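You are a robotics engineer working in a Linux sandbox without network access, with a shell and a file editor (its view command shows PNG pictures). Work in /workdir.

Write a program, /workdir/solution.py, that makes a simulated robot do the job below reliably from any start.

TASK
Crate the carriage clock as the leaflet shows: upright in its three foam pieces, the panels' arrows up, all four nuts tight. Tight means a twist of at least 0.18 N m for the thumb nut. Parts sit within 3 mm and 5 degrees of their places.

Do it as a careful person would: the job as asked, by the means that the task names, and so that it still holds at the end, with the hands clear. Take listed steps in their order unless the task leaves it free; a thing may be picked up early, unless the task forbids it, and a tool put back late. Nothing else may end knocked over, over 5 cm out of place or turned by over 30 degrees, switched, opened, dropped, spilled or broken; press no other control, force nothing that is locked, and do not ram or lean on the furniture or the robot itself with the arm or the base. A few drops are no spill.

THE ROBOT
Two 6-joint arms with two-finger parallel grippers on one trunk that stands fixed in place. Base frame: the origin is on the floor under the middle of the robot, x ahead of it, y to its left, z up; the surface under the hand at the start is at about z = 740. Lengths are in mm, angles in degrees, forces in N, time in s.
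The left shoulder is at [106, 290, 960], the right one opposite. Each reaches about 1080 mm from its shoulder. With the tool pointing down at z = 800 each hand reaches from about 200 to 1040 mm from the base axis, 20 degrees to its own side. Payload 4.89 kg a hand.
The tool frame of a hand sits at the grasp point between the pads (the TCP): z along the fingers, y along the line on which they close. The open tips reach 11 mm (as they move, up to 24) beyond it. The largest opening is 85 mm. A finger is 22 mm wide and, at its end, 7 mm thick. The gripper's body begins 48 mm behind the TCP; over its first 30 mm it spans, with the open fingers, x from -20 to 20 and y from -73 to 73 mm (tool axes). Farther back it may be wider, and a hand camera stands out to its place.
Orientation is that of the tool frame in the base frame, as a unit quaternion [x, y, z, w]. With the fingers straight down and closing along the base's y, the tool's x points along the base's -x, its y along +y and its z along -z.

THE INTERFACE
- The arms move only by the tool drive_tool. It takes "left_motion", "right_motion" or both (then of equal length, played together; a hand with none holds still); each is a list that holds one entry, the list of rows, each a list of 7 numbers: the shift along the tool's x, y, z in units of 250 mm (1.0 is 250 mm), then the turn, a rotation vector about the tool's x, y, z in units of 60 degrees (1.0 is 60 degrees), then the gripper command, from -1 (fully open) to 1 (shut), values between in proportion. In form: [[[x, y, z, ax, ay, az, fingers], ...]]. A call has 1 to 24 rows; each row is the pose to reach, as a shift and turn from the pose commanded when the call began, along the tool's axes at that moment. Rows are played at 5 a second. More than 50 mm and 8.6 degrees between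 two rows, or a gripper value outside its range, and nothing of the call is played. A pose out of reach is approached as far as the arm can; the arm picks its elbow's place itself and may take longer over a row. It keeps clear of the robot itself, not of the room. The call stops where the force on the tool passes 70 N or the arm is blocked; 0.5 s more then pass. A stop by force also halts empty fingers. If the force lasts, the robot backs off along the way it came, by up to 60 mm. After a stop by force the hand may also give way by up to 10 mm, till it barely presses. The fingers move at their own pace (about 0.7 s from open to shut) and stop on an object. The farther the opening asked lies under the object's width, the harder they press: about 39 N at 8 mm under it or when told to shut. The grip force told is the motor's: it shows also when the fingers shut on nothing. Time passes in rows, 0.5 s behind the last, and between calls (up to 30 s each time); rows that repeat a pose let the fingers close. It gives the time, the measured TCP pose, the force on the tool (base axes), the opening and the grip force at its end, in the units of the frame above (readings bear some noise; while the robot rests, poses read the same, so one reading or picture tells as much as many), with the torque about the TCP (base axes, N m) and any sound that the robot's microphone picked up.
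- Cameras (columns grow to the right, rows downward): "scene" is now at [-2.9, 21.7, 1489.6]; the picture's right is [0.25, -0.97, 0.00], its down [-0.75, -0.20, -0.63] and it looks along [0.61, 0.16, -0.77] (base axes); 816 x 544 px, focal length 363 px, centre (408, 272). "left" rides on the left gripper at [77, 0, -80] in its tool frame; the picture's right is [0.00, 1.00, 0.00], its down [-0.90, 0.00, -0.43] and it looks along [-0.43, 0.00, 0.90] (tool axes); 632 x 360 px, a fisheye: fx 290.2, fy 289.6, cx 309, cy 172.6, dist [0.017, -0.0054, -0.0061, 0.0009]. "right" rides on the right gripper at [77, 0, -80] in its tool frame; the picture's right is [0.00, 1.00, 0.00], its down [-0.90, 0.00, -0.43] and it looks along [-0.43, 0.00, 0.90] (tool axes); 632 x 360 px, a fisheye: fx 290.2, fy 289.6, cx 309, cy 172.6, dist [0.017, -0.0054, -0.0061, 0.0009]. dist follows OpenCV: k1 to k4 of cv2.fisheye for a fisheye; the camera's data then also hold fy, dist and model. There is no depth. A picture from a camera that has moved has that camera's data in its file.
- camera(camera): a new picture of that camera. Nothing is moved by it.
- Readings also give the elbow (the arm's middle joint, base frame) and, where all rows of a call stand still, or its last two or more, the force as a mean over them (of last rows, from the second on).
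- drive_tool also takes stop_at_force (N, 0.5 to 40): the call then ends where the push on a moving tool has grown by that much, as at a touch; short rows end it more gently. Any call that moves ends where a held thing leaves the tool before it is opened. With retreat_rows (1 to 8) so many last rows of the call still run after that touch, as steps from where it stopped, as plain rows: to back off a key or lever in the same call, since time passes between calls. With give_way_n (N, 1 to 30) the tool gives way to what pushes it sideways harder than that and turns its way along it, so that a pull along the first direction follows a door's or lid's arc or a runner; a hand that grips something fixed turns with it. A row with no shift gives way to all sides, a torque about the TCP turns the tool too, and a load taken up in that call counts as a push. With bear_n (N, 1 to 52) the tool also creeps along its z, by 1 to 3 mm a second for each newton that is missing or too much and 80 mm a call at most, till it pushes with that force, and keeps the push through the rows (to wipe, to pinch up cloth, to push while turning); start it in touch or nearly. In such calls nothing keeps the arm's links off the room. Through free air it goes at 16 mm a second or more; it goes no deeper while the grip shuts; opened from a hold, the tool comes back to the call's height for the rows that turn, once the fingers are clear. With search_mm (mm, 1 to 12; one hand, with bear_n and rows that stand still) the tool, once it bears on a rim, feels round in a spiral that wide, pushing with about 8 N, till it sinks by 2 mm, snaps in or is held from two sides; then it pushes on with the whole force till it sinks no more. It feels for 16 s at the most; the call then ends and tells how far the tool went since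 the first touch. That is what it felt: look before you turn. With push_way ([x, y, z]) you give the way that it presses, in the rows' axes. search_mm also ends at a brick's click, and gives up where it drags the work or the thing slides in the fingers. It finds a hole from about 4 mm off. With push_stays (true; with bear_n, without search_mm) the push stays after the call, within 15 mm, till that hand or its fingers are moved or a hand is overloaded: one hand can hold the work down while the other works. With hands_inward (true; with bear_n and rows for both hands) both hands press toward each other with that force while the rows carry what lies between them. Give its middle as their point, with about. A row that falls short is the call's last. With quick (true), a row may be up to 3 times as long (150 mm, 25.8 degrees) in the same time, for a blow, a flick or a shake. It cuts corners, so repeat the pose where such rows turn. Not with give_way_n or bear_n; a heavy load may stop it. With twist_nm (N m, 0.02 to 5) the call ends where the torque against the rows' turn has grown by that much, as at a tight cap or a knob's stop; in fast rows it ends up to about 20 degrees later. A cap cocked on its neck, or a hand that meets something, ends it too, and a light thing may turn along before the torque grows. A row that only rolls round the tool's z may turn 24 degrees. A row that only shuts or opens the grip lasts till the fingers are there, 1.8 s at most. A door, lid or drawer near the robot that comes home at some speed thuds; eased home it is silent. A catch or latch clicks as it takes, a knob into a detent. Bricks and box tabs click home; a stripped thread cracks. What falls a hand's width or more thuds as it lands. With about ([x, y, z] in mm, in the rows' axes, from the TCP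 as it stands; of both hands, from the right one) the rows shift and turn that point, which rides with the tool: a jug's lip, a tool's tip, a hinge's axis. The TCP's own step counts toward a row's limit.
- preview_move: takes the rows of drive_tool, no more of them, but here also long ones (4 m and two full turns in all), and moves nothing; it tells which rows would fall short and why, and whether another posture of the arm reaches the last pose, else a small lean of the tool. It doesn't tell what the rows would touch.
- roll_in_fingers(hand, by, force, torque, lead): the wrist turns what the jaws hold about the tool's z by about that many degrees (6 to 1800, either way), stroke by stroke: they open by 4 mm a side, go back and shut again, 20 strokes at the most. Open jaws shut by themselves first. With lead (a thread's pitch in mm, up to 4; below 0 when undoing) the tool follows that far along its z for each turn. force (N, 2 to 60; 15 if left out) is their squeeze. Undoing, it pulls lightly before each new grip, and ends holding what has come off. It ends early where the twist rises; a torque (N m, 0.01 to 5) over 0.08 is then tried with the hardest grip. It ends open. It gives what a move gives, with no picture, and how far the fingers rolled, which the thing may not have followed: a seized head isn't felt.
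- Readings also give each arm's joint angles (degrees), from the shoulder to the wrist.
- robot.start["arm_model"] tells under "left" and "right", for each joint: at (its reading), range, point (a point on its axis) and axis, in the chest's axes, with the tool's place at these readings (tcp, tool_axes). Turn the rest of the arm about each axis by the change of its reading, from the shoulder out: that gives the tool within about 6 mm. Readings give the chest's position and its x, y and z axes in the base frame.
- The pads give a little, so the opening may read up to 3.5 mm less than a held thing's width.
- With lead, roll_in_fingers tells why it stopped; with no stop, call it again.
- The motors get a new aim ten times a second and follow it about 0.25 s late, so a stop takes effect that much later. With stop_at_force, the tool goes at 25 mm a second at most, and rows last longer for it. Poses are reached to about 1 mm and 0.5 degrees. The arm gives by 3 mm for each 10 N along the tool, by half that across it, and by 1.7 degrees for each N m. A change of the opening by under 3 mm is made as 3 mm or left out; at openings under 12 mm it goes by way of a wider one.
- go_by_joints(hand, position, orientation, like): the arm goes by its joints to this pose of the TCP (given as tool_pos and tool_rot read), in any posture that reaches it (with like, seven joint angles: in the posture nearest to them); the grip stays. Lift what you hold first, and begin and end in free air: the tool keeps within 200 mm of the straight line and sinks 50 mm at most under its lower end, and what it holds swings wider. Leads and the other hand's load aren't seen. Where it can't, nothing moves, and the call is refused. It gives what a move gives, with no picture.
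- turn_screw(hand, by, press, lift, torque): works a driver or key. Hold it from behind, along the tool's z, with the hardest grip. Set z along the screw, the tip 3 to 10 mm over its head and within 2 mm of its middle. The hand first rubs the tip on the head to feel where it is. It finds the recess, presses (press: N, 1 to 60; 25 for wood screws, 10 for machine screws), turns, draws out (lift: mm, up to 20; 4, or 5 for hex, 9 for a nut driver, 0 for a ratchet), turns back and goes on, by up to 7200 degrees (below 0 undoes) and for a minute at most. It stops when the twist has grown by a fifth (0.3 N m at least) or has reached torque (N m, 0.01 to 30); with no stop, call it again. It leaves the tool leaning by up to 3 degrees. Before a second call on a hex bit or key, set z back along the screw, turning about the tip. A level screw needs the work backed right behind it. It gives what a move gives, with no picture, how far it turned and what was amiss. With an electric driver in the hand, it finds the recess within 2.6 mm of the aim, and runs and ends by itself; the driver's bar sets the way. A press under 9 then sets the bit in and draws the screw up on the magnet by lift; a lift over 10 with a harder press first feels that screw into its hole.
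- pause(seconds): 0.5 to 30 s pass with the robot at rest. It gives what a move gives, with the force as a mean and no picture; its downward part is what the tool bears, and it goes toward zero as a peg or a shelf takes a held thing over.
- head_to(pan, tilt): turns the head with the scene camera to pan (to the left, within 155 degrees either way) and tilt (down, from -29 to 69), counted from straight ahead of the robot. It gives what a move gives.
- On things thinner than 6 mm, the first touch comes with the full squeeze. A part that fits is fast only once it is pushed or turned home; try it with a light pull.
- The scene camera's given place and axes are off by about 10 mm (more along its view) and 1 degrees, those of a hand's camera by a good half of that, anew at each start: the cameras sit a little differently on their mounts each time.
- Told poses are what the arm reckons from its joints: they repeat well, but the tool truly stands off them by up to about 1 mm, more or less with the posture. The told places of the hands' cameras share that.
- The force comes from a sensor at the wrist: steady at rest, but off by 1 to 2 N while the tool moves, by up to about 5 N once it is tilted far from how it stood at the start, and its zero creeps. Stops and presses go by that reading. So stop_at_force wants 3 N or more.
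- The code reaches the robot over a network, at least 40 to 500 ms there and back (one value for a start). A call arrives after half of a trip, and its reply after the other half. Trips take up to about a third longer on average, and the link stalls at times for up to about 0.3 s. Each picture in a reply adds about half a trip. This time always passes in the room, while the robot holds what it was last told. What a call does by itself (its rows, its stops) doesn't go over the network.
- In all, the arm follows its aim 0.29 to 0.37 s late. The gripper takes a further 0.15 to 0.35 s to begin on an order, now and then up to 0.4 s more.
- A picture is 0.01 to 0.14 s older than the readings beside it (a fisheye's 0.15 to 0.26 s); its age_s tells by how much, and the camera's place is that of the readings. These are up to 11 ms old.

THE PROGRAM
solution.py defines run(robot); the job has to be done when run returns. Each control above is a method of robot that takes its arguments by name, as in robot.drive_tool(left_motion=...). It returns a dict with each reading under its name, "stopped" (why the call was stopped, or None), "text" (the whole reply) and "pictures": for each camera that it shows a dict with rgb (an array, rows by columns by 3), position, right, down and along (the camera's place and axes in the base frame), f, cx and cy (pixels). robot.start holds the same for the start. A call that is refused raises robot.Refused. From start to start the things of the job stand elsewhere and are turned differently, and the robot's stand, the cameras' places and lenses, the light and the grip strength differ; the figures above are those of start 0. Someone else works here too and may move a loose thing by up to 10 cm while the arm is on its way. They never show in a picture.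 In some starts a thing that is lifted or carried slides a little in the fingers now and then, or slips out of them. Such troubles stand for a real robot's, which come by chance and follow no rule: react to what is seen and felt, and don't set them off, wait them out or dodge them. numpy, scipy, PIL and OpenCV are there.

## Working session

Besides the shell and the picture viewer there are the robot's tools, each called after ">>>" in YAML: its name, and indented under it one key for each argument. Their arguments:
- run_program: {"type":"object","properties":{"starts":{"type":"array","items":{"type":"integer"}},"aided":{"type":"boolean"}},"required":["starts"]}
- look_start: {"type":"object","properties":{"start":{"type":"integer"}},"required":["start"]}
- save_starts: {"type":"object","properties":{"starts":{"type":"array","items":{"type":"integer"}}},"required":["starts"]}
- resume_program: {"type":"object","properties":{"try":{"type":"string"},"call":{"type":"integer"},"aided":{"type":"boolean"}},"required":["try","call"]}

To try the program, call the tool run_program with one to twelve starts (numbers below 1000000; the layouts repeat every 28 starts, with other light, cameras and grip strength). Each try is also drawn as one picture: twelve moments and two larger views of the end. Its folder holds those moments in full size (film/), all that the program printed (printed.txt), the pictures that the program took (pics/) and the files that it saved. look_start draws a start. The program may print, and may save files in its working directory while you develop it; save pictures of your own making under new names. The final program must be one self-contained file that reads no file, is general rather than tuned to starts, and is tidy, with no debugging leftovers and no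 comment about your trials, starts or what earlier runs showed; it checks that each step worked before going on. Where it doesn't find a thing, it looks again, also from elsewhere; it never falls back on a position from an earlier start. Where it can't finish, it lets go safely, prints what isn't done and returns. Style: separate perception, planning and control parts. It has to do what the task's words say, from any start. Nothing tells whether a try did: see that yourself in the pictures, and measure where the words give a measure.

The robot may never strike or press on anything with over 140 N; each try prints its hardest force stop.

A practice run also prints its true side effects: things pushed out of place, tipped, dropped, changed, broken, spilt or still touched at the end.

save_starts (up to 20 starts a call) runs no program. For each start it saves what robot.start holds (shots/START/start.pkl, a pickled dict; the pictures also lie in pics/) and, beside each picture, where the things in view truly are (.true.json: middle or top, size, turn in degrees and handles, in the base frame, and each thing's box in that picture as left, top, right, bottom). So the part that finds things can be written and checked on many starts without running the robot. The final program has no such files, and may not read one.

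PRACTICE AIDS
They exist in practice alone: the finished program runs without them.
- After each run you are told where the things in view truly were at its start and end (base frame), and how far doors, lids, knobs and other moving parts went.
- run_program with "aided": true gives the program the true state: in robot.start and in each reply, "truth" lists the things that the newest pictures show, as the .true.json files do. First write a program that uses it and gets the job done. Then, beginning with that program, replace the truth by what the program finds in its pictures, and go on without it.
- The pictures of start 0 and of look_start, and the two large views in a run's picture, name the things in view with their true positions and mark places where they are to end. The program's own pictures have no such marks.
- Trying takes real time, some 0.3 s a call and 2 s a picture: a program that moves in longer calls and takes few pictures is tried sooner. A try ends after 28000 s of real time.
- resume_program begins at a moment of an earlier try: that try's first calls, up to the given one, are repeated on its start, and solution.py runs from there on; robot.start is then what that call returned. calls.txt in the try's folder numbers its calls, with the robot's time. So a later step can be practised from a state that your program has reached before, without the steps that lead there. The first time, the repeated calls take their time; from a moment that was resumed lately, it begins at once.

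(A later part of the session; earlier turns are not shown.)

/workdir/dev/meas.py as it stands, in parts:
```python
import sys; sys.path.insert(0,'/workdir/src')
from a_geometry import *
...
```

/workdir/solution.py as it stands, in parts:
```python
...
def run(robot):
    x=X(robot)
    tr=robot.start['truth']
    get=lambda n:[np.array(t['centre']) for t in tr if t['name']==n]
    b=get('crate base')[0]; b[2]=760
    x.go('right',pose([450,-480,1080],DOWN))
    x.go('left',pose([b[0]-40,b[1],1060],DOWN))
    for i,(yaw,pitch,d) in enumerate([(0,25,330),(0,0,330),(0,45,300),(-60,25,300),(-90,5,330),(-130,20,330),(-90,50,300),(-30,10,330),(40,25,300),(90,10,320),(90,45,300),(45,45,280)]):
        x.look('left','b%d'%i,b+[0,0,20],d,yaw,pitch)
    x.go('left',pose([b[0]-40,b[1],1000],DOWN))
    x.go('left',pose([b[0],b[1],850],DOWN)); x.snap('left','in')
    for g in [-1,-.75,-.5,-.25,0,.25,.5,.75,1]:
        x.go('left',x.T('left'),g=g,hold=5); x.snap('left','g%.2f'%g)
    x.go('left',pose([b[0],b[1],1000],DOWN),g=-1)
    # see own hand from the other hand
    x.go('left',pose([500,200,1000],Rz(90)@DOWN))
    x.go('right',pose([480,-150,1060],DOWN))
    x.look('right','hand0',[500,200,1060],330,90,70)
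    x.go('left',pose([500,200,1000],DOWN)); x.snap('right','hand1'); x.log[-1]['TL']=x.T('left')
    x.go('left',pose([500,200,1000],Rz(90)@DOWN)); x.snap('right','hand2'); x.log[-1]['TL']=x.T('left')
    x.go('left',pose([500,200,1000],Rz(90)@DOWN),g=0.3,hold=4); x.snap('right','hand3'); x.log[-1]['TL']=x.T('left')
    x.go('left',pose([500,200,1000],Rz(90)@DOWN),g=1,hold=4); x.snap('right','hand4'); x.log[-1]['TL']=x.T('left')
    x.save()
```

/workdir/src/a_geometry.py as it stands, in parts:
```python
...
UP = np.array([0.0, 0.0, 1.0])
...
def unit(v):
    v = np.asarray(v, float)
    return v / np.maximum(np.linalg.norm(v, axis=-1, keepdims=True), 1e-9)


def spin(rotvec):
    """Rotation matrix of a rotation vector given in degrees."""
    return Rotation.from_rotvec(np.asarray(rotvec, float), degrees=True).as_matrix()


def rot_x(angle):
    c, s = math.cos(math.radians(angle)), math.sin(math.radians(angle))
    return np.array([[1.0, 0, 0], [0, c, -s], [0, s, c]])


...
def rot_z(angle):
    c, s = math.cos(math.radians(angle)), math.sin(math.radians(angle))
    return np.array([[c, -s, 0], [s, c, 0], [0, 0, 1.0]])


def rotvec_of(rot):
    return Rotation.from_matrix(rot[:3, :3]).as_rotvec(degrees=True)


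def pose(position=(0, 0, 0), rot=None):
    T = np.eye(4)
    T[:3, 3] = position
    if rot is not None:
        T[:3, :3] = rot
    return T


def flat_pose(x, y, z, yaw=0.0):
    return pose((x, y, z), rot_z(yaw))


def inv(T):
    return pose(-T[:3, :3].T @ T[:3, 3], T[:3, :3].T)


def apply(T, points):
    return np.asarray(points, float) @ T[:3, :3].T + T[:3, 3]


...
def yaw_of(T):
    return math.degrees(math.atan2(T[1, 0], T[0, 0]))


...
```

View /tmp/a.png

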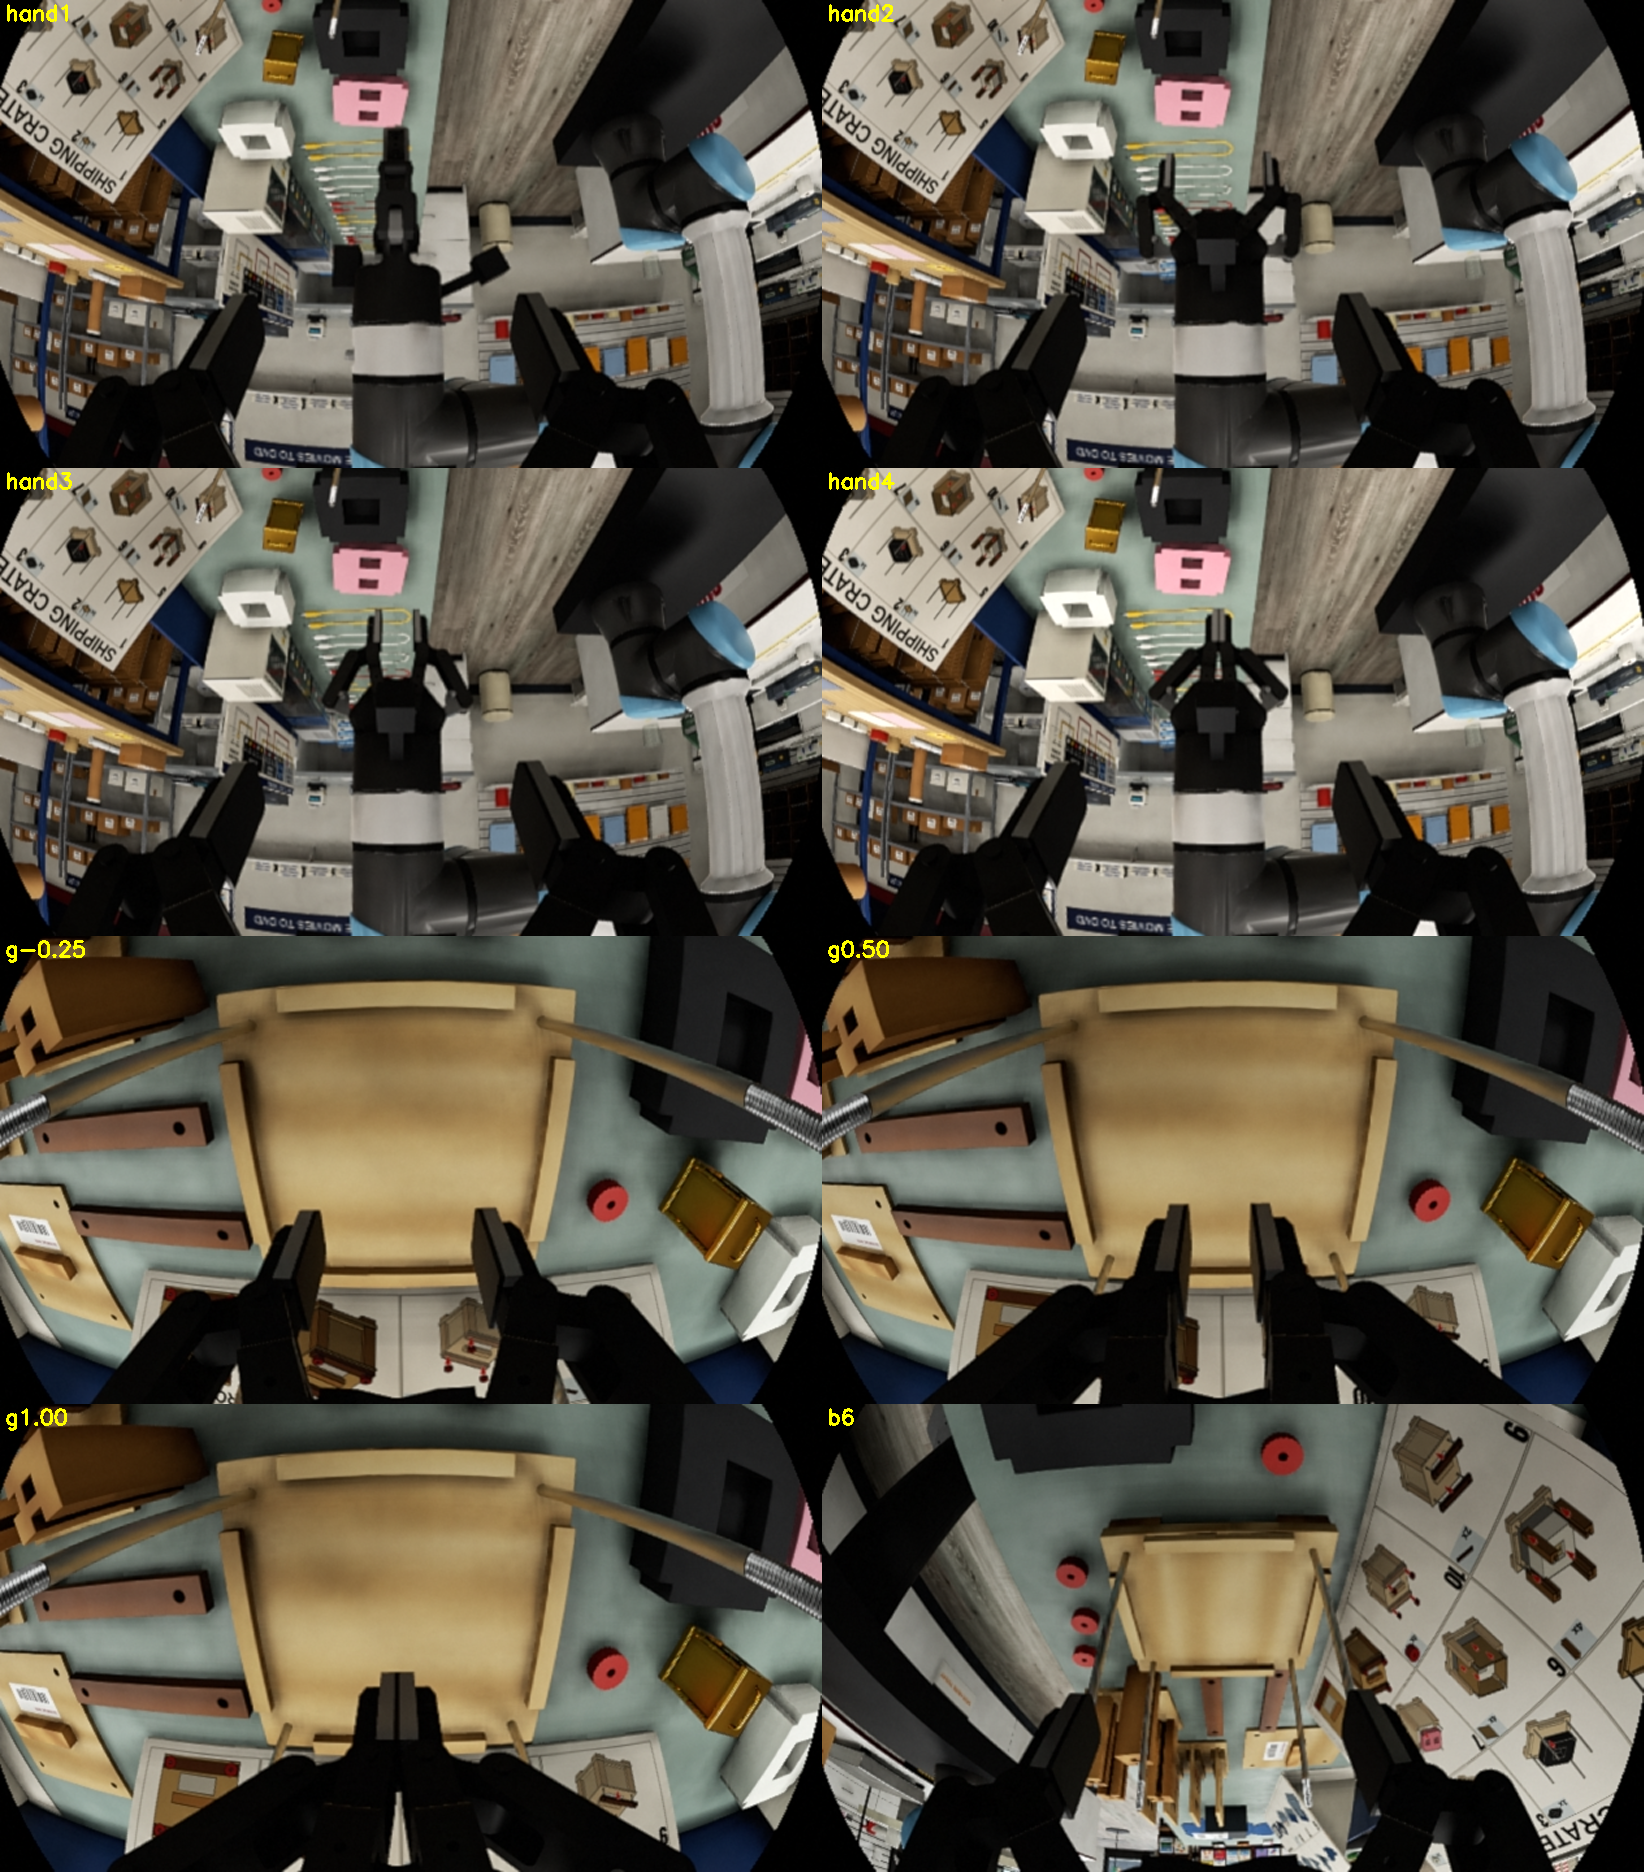

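```bash
cd /workdir && cat > src/b_shapes.py <<'E'
from a_geometry import *


# ======================================================================
# Shapes of the parts and of the hand
# ======================================================================

class Shape:
    """A rigid shape made of blocks (x0, x1, y0, y1, z0, z1), less some cut-outs.

    It holds solid boxes for hiding and clearance tests, and points along its
    edges for matching with pictures. Rings (x, y, z, radius) are drawn circles;
    rods (x, y, z0, z1, radius) are upright cylinders, seen by their outline.
    """

    def __init__(self, blocks=(), cuts=(), rings=(), rods=(), step=3.0):
        self.boxes = np.zeros((0, 2, 3))
        self._rows = []
        if len(blocks):
            self._add_blocks(np.reshape(blocks, (-1, 3, 2)), np.reshape(cuts, (-1, 3, 2)), step)
        for x, y, z, radius in rings:
            for a in np.linspace(0, 2 * np.pi, int(max(12, 4 * radius / step)), endpoint=False):
                c, s = math.cos(a), math.sin(a)
                self._add_point((x + radius * c, y + radius * s, z), (-s, c, 0), UP, UP, (99, 99), 0)
        for x, y, z0, z1, radius in rods:
            for z, side in itertools.product(np.arange(z0 + 1, z1, step), (-radius, radius)):
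                self._add_point((x, y, z), UP, 0 * UP, 0 * UP, (99, 99), side)
        rows = np.array(self._rows)
        self.points, self.tangents = rows[:, 0:3], rows[:, 3:6]
        self.normals = rows[:, 6:12].reshape(-1, 2, 3)
        self.face_widths, self.bulge = rows[:, 12:14], rows[:, 14]
        self.centre = (self.points.min(0) + self.points.max(0)) / 2
        self.radius = float(np.linalg.norm(self.points - self.centre, axis=1).max())

    def _add_point(self, point, tangent, normal_a, normal_b, widths, bulge):
        self._rows.append([*point, *tangent, *normal_a, *normal_b, *widths, bulge])

    def _add_blocks(self, blocks, cuts, step):
        planes = [np.unique(np.concatenate([blocks[:, k].ravel(), cuts[:, k].ravel()])) for k in range(3)]
        middles = np.stack(np.meshgrid(*[(p[1:] + p[:-1]) / 2 for p in planes], indexing="ij"), -1)

        def covered(boxes):
            inside = (middles[..., None, :] > boxes[:, :, 0]) & (middles[..., None, :] < boxes[:, :, 1])
            return inside.all(-1).any(-1)

        full = covered(blocks) & ~covered(cuts)
        self.boxes = self._merge_cells(full.copy(), planes)
        for axis in range(3):
            order = [axis, (axis + 1) % 3, (axis + 2) % 3]
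            self._add_edges(np.pad(full, 1).transpose(order), [planes[k] for k in order], np.eye(3)[order], step)

    @staticmethod
    def _merge_cells(left, planes):
        boxes = []
        while left.any():
            lo = np.argwhere(left)[0]
            hi = lo + 1
            for axis in range(3):
                while hi[axis] < left.shape[axis]:
                    wider = hi + np.eye(3, dtype=int)[axis]
                    if not left[tuple(map(slice, lo, wider))].all():
                        break
                    hi = wider
            left[tuple(map(slice, lo, hi))] = False
            boxes.append([[planes[k][end[k]] for k in range(3)] for end in (lo, hi)])
        return np.array(boxes, float)

    def _add_edges(self, full, planes, axes, step):
        """Edges along axes[0] lie where one or three of the four cells round a grid line are solid."""
        for j, k in itertools.product(range(len(planes[1])), range(len(planes[2]))):
            around = full[1:-1, j:j + 2, k:k + 2]
            start = 0
            for pattern, run in itertools.groupby(map(tuple, around.reshape(-1, 4))):
                first, start = start, start + len(list(run))
                if sum(pattern) not in (1, 3):
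                    continue
                convex = sum(pattern) == 1
                a, b = divmod(pattern.index(convex), 2)
                sign = -1 if convex else 1
                normals = sign * (2 * a - 1) * axes[1], sign * (2 * b - 1) * axes[2]
                cells = full[first + 1]
                widths = (self._face_width(cells[j] != cells[j + 1], planes[2], k, b),
                          self._face_width(cells[:, k] != cells[:, k + 1], planes[1], j, a))
                lo, hi = planes[0][first], planes[0][start]
                count = int(max(2, round((hi - lo) / step)))
                for t in np.linspace(lo, hi, 2 * count + 1)[1::2]:
                    point = np.array([t, planes[1][j], planes[2][k]]) @ axes
                    self._add_point(point, axes[0], *normals, widths, 0)

    @staticmethod
    def _face_width(is_face, plane, index, upward):
        end = index
        while is_face[end + upward]:
            end += 1 if upward else -1
        return abs(plane[end] - plane[index])


def block(length, width, z0, z1, x=0.0, y=0.0):
    return (x - length / 2, x + length / 2, y - width / 2, y + width / 2, z0, z1)


TABLE_Z = 740.0
CORNERS = [(-1, -1), (1, -1), (1, 1), (-1, 1)]
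ROD_OFFSET = 70.0
DECK_Z = 22.0
ROD_TOP_Z = 172.0
ROD_XY = [(ROD_OFFSET * a, ROD_OFFSET * b) for a, b in CORNERS]


def foam(height, cuts):
    notches = [block(20, 20, 0, height, 63 * a, 63 * b) for a, b in CORNERS]
    return Shape([block(126, 126, 0, height)], notches + cuts)


# Each part has its origin in the middle of its underside (a post: in its middle).
SHAPES = {
    "base": Shape([block(170, 170, 12, DECK_Z)]
                  + [block(36, 36, 0, 12, 67 * a, 67 * b) for a, b in CORNERS]
                  + [block(104, 8, DECK_Z, 30, y=79 * a) for a in (-1, 1)]
                  + [block(8, 104, DECK_Z, 30, x=79 * a) for a in (-1, 1)],
                  rods=[(x, y, DECK_Z + 10, ROD_TOP_Z - 3, 3.0) for x, y in ROD_XY]),
    "cradle": foam(34, [block(50, 50, 12, 34)]),
    "collar": foam(54, [block(50, 50, 0, 54)]),
    "pad": foam(20, [block(26, 32, 0, 20, x=30 * a) for a in (-1, 1)]),
    "clock": Shape([block(48, 48, 0, 6), block(44, 44, 6, 62), block(48, 48, 62, 68)]),
    "post": Shape([block(30, 30, -55, 55)],
                  [block(8, 8, -55, 55), block(10, 8, -55, 55, x=15), block(8, 10, -55, 55, y=15)]),
    "panel": Shape([block(116, 6, 0, 109)]),
    "top": Shape([block(170, 170, 0, 6), block(90, 16, 6, 20)], rings=[(x, y, 6, 4.0) for x, y in ROD_XY]),
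    "bar": Shape([block(170, 24, 0, 12)], rings=[(ROD_OFFSET * a, 0, 12, 4.0) for a in (-1, 1)]),
    "nut": Shape(rings=[(0, 0, 10, 13.0), (0, 0, 10, 3.0)]),
}
E
cat > src/c_camera.py <<'E'
from b_shapes import *


# ======================================================================
# Perception: hand cameras and the fitting of shapes to their pictures
# ======================================================================

NOMINAL_MOUNT = pose((77.0, 0.0, -80.0), rot_z(90) @ rot_x(-25.55))


class Lens:
    """Projection of a pinhole or fisheye camera, from the data of one of its pictures."""

    def __init__(self, picture):
        self.focal = np.array([picture["f"], picture.get("fy", picture["f"])], float)
        self.middle = np.array([picture["cx"], picture["cy"]], float)
        self.fisheye = picture.get("model") == "fisheye"
        self.dist = np.resize(np.append(picture.get("dist", []), np.zeros(4)), 4)
        self.size = np.array(picture["rgb"].shape[1::-1])

    def _radius(self, angle):
        if not self.fisheye:
            return np.tan(np.minimum(angle, 1.5))
        k, t = self.dist.tolist(), angle * angle
        return angle * (1 + t * (k[0] + t * (k[1] + t * (k[2] + t * k[3]))))

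    def project(self, local):
        r = np.hypot(local[..., 0], local[..., 1]) + 1e-6
        scale = self._radius(np.minimum(np.arctan2(r, local[..., 2]), 1.5)) / r
        return local[..., :2] * scale[..., None] * self.focal.astype(local.dtype) + self.middle.astype(local.dtype)

    def rays(self, pixels):
        d = (np.asarray(pixels, float) - self.middle) / self.focal
        r = np.linalg.norm(d, axis=-1, keepdims=True) + 1e-9
        angles = np.linspace(0, 1.45, 400)
        angle = np.interp(r, self._radius(angles), angles)
        return np.concatenate([d / r * np.sin(angle), np.cos(angle)], -1)

    def covers(self, pixels, margin=4):
        inside = ((pixels > margin) & (pixels < self.size - 1 - margin)).all(-1)
        return inside & (np.linalg.norm((pixels - self.middle) / self.focal, axis=-1) < 1.04)


class Mount:
    """Where a camera truly sits on its hand."""

    def __init__(self):
        self.T = NOMINAL_MOUNT.copy()


class View:
    """One picture of a hand camera, with the pose and opening of that hand."""

    def __init__(self, picture, mount, tool, opening):
        self.rgb = np.ascontiguousarray(picture["rgb"][..., :3], np.uint8)
        self.lens = Lens(picture)
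        self.mount = mount
        self.opening = opening
        left, _, right = np.linalg.svd(np.column_stack([picture[k] for k in ("right", "down", "along")]))
        self.tool = pose(tool[:3, 3], left @ right @ NOMINAL_MOUNT[:3, :3].T)

    @property
    def camera(self):
        return self.tool @ self.mount.T

    def project(self, points):
        camera = self.camera.astype(points.dtype)
        return self.lens.project((points - camera[:3, 3]) @ camera[:3, :3])

    def hits_plane(self, pixels, z):
        camera = self.camera
        rays = self.lens.rays(pixels) @ camera[:3, :3].T
        return camera[:3, 3] + rays * ((z - camera[2, 3]) / np.minimum(rays[..., 2:], -1e-3))


def sample(image, pixels):
    """Bilinear look-up of an image at an array of pixel positions."""
    flat = np.asarray(pixels, np.float32).reshape(-1, 2)
    padded = np.resize(flat, (max(1, -(-len(flat) // 1024)), 1024, 2))
    values = cv2.remap(image, padded, None, cv2.INTER_LINEAR, borderMode=cv2.BORDER_REPLICATE)
    return values.reshape(-1, *image.shape[2:])[:len(flat)].reshape(*pixels.shape[:-1], *image.shape[2:])


@dataclass(eq=False)
class Body:
    """A shape at a pose: in the base frame, or in the tool frame if it rides on the hand."""
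    kind: str
    T: np.ndarray
    on_hand: bool = False
    shape: Shape = None
    support: float = 0.0

    def __post_init__(self):
        self.shape = self.shape or SHAPES[self.kind]

    def pose_in(self, view):
        return view.tool @ self.T if self.on_hand else self.T

    @property
    def centre(self):
        return apply(self.T, self.shape.centre)


def rays_blocked(starts, eye, boxes, skip=1.5):
    """Which of the lines from the starts to the eye pass through any of the boxes."""
    way = (eye - starts).astype(np.float32)
    length = np.linalg.norm(way, axis=1, keepdims=True)
    slope = length / np.where(np.abs(way) < 1e-4, 1e-4, way)
    starts, boxes = starts.astype(np.float32), boxes.astype(np.float32)
    near, far = np.float32(skip), length
    for k in range(3):
        a = (boxes[:, 0, k] - starts[:, k, None]) * slope[:, k, None]
        b = (boxes[:, 1, k] - starts[:, k, None]) * slope[:, k, None]
        near, far = np.maximum(near, np.minimum(a, b)), np.minimum(far, np.maximum(a, b))
    return (near < far).any(1)


def tip_reach(opening):
    """How far the finger tips reach beyond the TCP; they swing on a four-bar linkage."""
    return -32.6 + math.sqrt(57.15 ** 2 - (min(opening, 86) / 2 - 5.2) ** 2)


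def finger_boxes(opening, margin=0.0):
    """Boxes (tool frame) that hold the pads, the finger links and the palm."""
    half, tip = opening / 2, tip_reach(opening)
    side = [(11, half, half + 8, tip - 38, tip),
            (11, half, half + 15, tip - 38, tip - 16),
            (14, half - 2, half + 26, tip - 48, tip - 34),
            (19, min(half - 2, 10), max(half + 31, 52), -80, tip - 46)]
    boxes = [((-x, a, z0), (x, b, z1)) for x, a, b, z0, z1 in side]
    boxes += [((-x, -b, z0), (x, -a, z1)) for x, a, b, z0, z1 in side]
    boxes.append(((-20, -38, -80), (20, 38, -48)))
    return np.array(boxes, float) + margin * np.array([[-1.0], [1.0]])


def hidden(points, view, bodies, fingers=True):
    """Which points the view cannot see for the bodies or its own fingers."""
    eye = view.camera[:3, 3]
    blocked = np.zeros(len(points), bool)
    if not len(points):
        return blocked
    middle = points.mean(0)
    way, reach = middle - eye, np.linalg.norm(points - middle, axis=1).max()
    screens = [(view.tool, finger_boxes(view.opening, 1.0))] if fingers else []
    for body in bodies:
        T = body.pose_in(view)
        offset = apply(T, body.shape.centre) - eye
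        along = np.clip(offset @ way / (way @ way), 0, 1)
        if len(body.shape.boxes) and np.linalg.norm(offset - along * way) < body.shape.radius + reach * along + 5:
            screens.append((T, body.shape.boxes))
    for T, boxes in screens:
        back = inv(T)
        blocked |= rays_blocked(apply(back, points), apply(back, eye), boxes)
    return blocked


def visible_edges(body, view, others, spacing=2.5):
    """Edge points of a body that a view shows well: indices, places, pixels and pixel normals."""
    shape, T, eye = body.shape, body.pose_in(view), view.camera[:3, 3]
    sight = apply(inv(T), eye) - shape.points
    distance = np.linalg.norm(sight, axis=1)
    sight /= distance[:, None]
    scale = view.lens.focal[0] / distance
    facing = np.einsum("nij,nj->ni", shape.normals, sight)
    thin = (facing.min(1) > 0) & ((facing * shape.face_widths).min(1) * scale < 3.0)
    across = np.cross(shape.tangents, sight)
    usable = ((facing.max(1) > 0.03) | (shape.bulge != 0)) & ~thin & (np.linalg.norm(across, axis=1) > 0.25)
    index = np.flatnonzero(usable)
    index = index[::max(1, int(spacing / (3.0 * scale.mean())))]
    local = shape.points[index] + shape.bulge[index, None] * unit(across[index])
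    points = apply(T, local)
    pixels = view.project(points)
    keep = view.lens.covers(pixels)
    probes = apply(T, local + 0.4 * shape.normals[index].sum(1))[keep]
    screens = [body] + [other for other in others if other is not body]
    keep[keep] = ~hidden(probes, view, screens, fingers=body.kind != "fingers")
    index, points, pixels = index[keep], points[keep], pixels[keep]
    along = unit(view.project(points + 0.5 * shape.tangents[index] @ T[:3, :3].T) - pixels)
    return index, points, pixels, along[:, ::-1] * (-1, 1)


def find_steps(view, pixels, normals, reach):
    """The three best colour steps across each edge point: offsets (pixels) and strengths."""
    offsets = np.arange(-reach - 2, reach + 2.1, 0.5)
    lines = pixels[:, None] + offsets[:, None] * normals[:, None]
    along = (normals[:, ::-1] * (-1, 1))[:, None]
    strips = [sample(view.rgb, lines + t * along).astype(np.float32) for t in (-1.3, 0.0, 1.3)]
    profile = (strips[0] + strips[1] + strips[2]) / 3
    slope = np.linalg.norm(ndimage.gaussian_filter1d(profile, 1.3, axis=1, order=1), axis=2) * 2
    sideways = np.linalg.norm(ndimage.gaussian_filter1d(strips[2] - strips[0], 1.3, axis=1), axis=2) / 2.6
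    before, middle, after = slope[:, 2:-4], slope[:, 3:-3], slope[:, 4:-2]
    strength = (middle - 1.2 * sideways[:, 3:-3]) / np.sqrt((profile[:, 3:-3].mean(2) + 25) / 150)
    strength = np.where((middle > before) & (middle >= after), np.maximum(strength, 0), 0)
    fine = offsets[3:-3] + 0.25 * (after - before) / np.maximum(2 * middle - before - after, 1e-3)
    best = np.argsort(-strength * np.exp(-0.5 * (offsets[3:-3] / (reach + 1)) ** 2), axis=1)[:, :3]
    return np.take_along_axis(fine, best, 1), np.take_along_axis(strength, best, 1)


def step_weight(strength):
    return strength ** 2 / (strength ** 2 + 6.0 ** 2)


@dataclass
class EdgeMatch:
    """Colour steps found near the edges of one body in one view."""
    body: Body
    view: View
    index: np.ndarray
    points: np.ndarray
    gradient: np.ndarray     # pixels across the edge for each mm that its point moves
    offsets: np.ndarray
    strengths: np.ndarray

    def agreement(self, tolerance=1.0):
        return (step_weight(self.strengths) * np.exp(-0.5 * (self.offsets / tolerance) ** 2)).max(1)


def match_edges(body, view, others, reach):
    index, points, pixels, normals = visible_edges(body, view, others)
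    if len(index) < 3:
        return None
    moved = view.project(points[:, None] + 0.1 * np.eye(3))
    gradient = np.einsum("nkj,nj->nk", moved - pixels[:, None], normals) / 0.1
    return EdgeMatch(body, view, index, points, gradient, *find_steps(view, pixels, normals, reach))


def twist_pose(twist):
    return pose(twist[:3], spin(twist[3:]))


def twist_between(A, B):
    D = inv(A) @ B
    return np.concatenate([D[:3, 3], rotvec_of(D)])


def twist_rows(T, points, gradient):
    """How pixel offsets change with a small shift (mm) and turn (degrees) of the frame T."""
    local = gradient @ T[:3, :3]
    return np.hstack([local, np.radians(np.cross(apply(inv(T), points), local))])


# How far a pose is expected to lie from its first guess: x, y, z (mm), then turns (degrees).
RESTING = (30, 30, 0.5, 0.05, 0.05, 20)
FREE = (20, 20, 20, 20, 20, 20)
MOUNT_SPREAD = (5, 5, 5, 1, 1, 1)
ARM_SPREAD = (0.25, 0.25, 0.25, 0.03, 0.03, 0.03)


def fit(free, views, others=(), fixed=(), reaches=(8, 5, 3, 2), arm_spread=None):
    """Move bodies and mounts until the bodies' edges lie on colour steps in the views.

    free maps each body or mount to its expected spread. Fixed bodies are matched but stay;
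    the others only hide things. With arm_spread each view's pose may give a little, too.
    Sets each body's support: the share of its visible edges that the pictures confirm.
    """
    free = dict(free)
    bodies = [b for b in free if isinstance(b, Body)] + list(fixed)
    screens = bodies + [b for b in others if b not in bodies]
    if arm_spread is not None:
        free.update({view: arm_spread for view in views})
    name = {item: "tool" if isinstance(item, View) else "T" for item in free}
    guess = {item: getattr(item, name[item]).copy() for item in free}
    column = {item: 6 * k for k, item in enumerate(free)}
    stiffness = 1.0 / np.concatenate([np.asarray(s, float) for s in free.values()]) ** 2

    def matches_at(reach):
        pairs = [(b, v) for v in views for b in bodies if getattr(b, "only_in", v) is v]
        return [m for m in (match_edges(b, v, screens, reach) for b, v in pairs) if m]

    for reach in reaches:
        terms = []
        for m in matches_at(reach):
            frames = [(m.body, m.body.pose_in(m.view), 1), (m.view.mount, m.view.camera, -1)]
            if not m.body.on_hand:
                frames.append((m.view, m.view.tool, -1))
            frames = [f for f in frames if f[0] in free]
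            if frames:
                terms.append((m, np.concatenate([column[item] + np.arange(6) for item, _, _ in frames]),
                              np.hstack([sign * twist_rows(T, m.points, m.gradient) for _, T, sign in frames])))
        away = np.concatenate([twist_between(guess[item], getattr(item, name[item])) for item in free])
        step = np.zeros(len(away))
        for scale in np.geomspace(0.7 * reach, max(0.6, 0.2 * reach), 4):
            H, b = np.diag(stiffness), -stiffness * away
            for m, columns, J in terms:
                misfit = (m.offsets - (J @ step[columns])[:, None]) / scale
                weights = step_weight(m.strengths) * np.exp(-0.5 * misfit ** 2)
                pick = np.arange(len(J)), weights.argmax(1)
                weighted = J.T * weights[pick]
                H[np.ix_(columns, columns)] += weighted @ J
                b[columns] += weighted @ m.offsets[pick]
            step = np.linalg.solve(H, b)
        for item, k in column.items():
            setattr(item, name[item], getattr(item, name[item]) @ twist_pose(step[k:k + 6]))

    matches = matches_at(2)
    for body in bodies:
        votes = np.concatenate([m.agreement() for m in matches if m.body is body] + [np.zeros(5)])
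        body.support = float(votes.mean())
    return matches
E
cat > dev/dv.py <<'E'
import sys,pickle,json,time,glob
sys.path.insert(0,'/workdir/src'); sys.path.insert(0,'/workdir/dev')
from c_camera import *
np.set_printoptions(suppress=True,precision=2,linewidth=170)
KIND={'crate base':'base','foam cradle':'cradle','foam collar':'collar','foam pad':'pad','carriage clock':'clock','corner post':'post','side panel':'panel','crate top':'top','clamp bar':'bar'}
def truth_list(s):
    T={}
    for c in ['scene','left','right']:
        for t in json.load(open(f'/workdir/shots/{s%28}/pics/000_{c}.true.json'))['things']: T[(t['name'],tuple(t['centre']))]=t
    return list(T.values())
def truth_bodies(tl,tilted=False):
    B=[]
    for t in tl:
        k=KIND[t['name']]
        if t['tilt'] and not tilted: continue
        c=t['centre']; B.append(Body(k,flat_pose(c[0],c[1],c[2] if k=='post' else t['foot_top_z'][0],t['yaw'])))
    return B
def load(f):
    L=pickle.load(open(f,'rb')); M={'left':Mount(),'right':Mount()}
    V=[]
    for l in L:
        v=View(l['pic'],M[l['hand']],l['T'],l['w']); v.name=l['name']; v.hand=l['hand']; v.l=l; V.append(v)
    return V,M
def overlay(v,bodies,sc=2,crop=None,others=()):
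    im=cv2.resize(v.rgb[:,:,::-1].copy(),None,fx=sc,fy=sc,interpolation=cv2.INTER_CUBIC)
    for b in bodies:
        if getattr(b,'only_in',v) is not v: continue
        m=match_edges(b,v,list(bodies)+list(others),2)
        if m is None: continue
        for p,a in zip(v.project(m.points),m.agreement()):
            q=((p+.5)*sc-.5)*16
            cv2.circle(im,(int(q[0]),int(q[1])),14,(0,255,0) if a>.4 else (255,0,255),-1,cv2.LINE_AA,4)
    if crop is not None: x0,y0,x1,y1=[int(c*sc) for c in crop]; im=im[y0:y1,x0:x1].copy()
    cv2.putText(im,str(getattr(v,'name','')),(5,20),0,.6,(0,255,255),2)
    return im
def grid(ims,out,cols=2):
    h=max(i.shape[0] for i in ims);w=max(i.shape[1] for i in ims)
    o=[cv2.copyMakeBorder(i,0,h-i.shape[0],0,w-i.shape[1],0) for i in ims]
    while len(o)%cols: o.append(o[0]*0)
    cv2.imwrite(out,np.vstack([np.hstack(o[i:i+cols]) for i in range(0,len(o),cols)]))
def rect(v,T,half,res=0.25,dots=10):
    g=np.arange(-half,half,res)+res/2; X,Y=np.meshgrid(g,-g)
    uv=v.project(apply(T,np.stack([X,Y,0*X],-1))).astype(np.float32)
    o=cv2.remap(np.ascontiguousarray(v.rgb[:,:,::-1]),uv[...,0],uv[...,1],cv2.INTER_CUBIC)
    if dots:
      for k in range(-int(half//dots)*dots,int(half),dots):
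        for a in range(-int(half//dots)*dots,int(half),dots):
            cv2.circle(o,(int((k+half)/res),int((half-a)/res)),1,(255,0,0) if a and k else (0,0,255),-1)
    return o
def dims(ms,kind):
    """least squares on the plane coordinates of a shape"""
    rows=[];keys={}
    for m in ms:
        if m.body.kind!=kind: continue
        s=m.body.shape; g=m.gradient@m.body.pose_in(m.view)[:3,:3]
        w=step_weight(m.strengths)*np.exp(-.5*(m.offsets/1.5)**2); k=w.argmax(1)
        for i,ix in enumerate(m.index):
            if s.bulge[ix] or np.allclose(s.normals[ix,0],s.normals[ix,1]): continue
            r={}
            for n in s.normals[ix]:
                ax=int(np.abs(n).argmax()); c=round(s.points[ix,ax],2); sg=1 if ax==2 else np.sign(c)
                key=('xyz'[ax],float(c if ax==2 else abs(c))); keys.setdefault(key,len(keys)); r[keys[key]]=g[i,ax]*sg
            rows.append((r,m.offsets[i,k[i]],w[i,k[i]]))
    A=np.zeros((len(rows),len(keys)));b=np.array([r[1] for r in rows]);w=np.array([r[2] for r in rows])
    for i,r in enumerate(rows):
        for k,x in r[0].items(): A[i,k]=x
    H=A.T*w@A+np.eye(len(keys))*.3; x=np.linalg.solve(H,A.T*w@b); sd=np.sqrt(np.diag(np.linalg.inv(H)))
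    print(kind,' '.join('%s%g>%.1f(%.1f)'%(k[0],k[1],k[1]+x[i],sd[i]) for k,i in sorted(keys.items())))
E
cat > /tmp/t.py <<'E'
import sys; sys.path.insert(0,'/workdir/dev')
from dv import *
V,M=load('runs/004_start12/log.pkl'); V=[v for v in V if v.hand=='left'][:13]
B=truth_bodies(truth_list(12))
t=time.time()
ms=fit({M['left']:MOUNT_SPREAD},V,fixed=B,reaches=(14,10,8,5,3))
print(time.time()-t,twist_between(NOMINAL_MOUNT,M['left'].T),[(b.kind,round(b.support,2)) for b in B])
G=[b.T.copy() for b in B]
ms=fit({M['left']:MOUNT_SPREAD,**{b:RESTING for b in B}},V,reaches=(4,3,2,2),arm_spread=ARM_SPREAD)
print(time.time()-t,twist_between(NOMINAL_MOUNT,M['left'].T))
for b,g in zip(B,G): print(b.kind,round(b.support,2),b.T[:3,3]-g[:3,3],round(yaw_of(b.T)-yaw_of(g),2))
grid([overlay(V[i],B,2.8) for i in (1,6)],'/tmp/a.png',1)
pickle.dump((V,M,B),open('/tmp/cal12.pkl','wb'))
E
python3 /tmp/t.py
```

```text
3.5243189334869385 [ 1.92  1.47 -8.3   0.05  0.08  0.85] [('base', 0.44), ('cradle', 0.66), ('collar', 0.75), ('pad', 0.67), ('clock', 0.58), ('post', 0.78), ('panel', 0.66), ('post', 0.81), ('panel', 0.64), ('post', 0.76), ('panel', 0.64), ('post', 0.64), ('panel', 0.61), ('top', 0.63), ('bar', 0.76), ('bar', 0.8)]
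5.385503053665161 [ 2.08  1.38 -9.42  0.02  0.05  0.91]
base 0.58 [-0.13 -0.24  3.88] -0.06
cradle 0.72 [-0.08  1.48 -0.98] 0.26
collar 0.77 [ 0.82  2.01 -0.11] 0.3
pad 0.7 [-0.05  1.87 -0.82] 0.58
clock 0.63 [ 0.94  2.39 -0.9 ] 1.96
post 0.82 [-0.68 -0.39 -0.26] 0.01
panel 0.69 [-1.15 -0.66 -0.51] -0.48
post 0.83 [-1.01 -1.16 -0.17] -0.71
panel 0.67 [-1.2  -0.84 -0.28] -0.3
post 0.79 [-0.74 -0.41  0.17] 0.1
panel 0.66 [-0.91 -0.75 -0.23] -0.27
post 0.75 [-0.08 -1.04 -0.2 ] -0.12
panel 0.66 [-0.92 -1.22 -0.37] -0.11
top 0.64 [-0.56 -1.44  0.15] 0.17
bar 0.8 [-0.05 -1.24 -0.25] 0.14
bar 0.82 [ 0.03 -1.    0.13] 0.04
```

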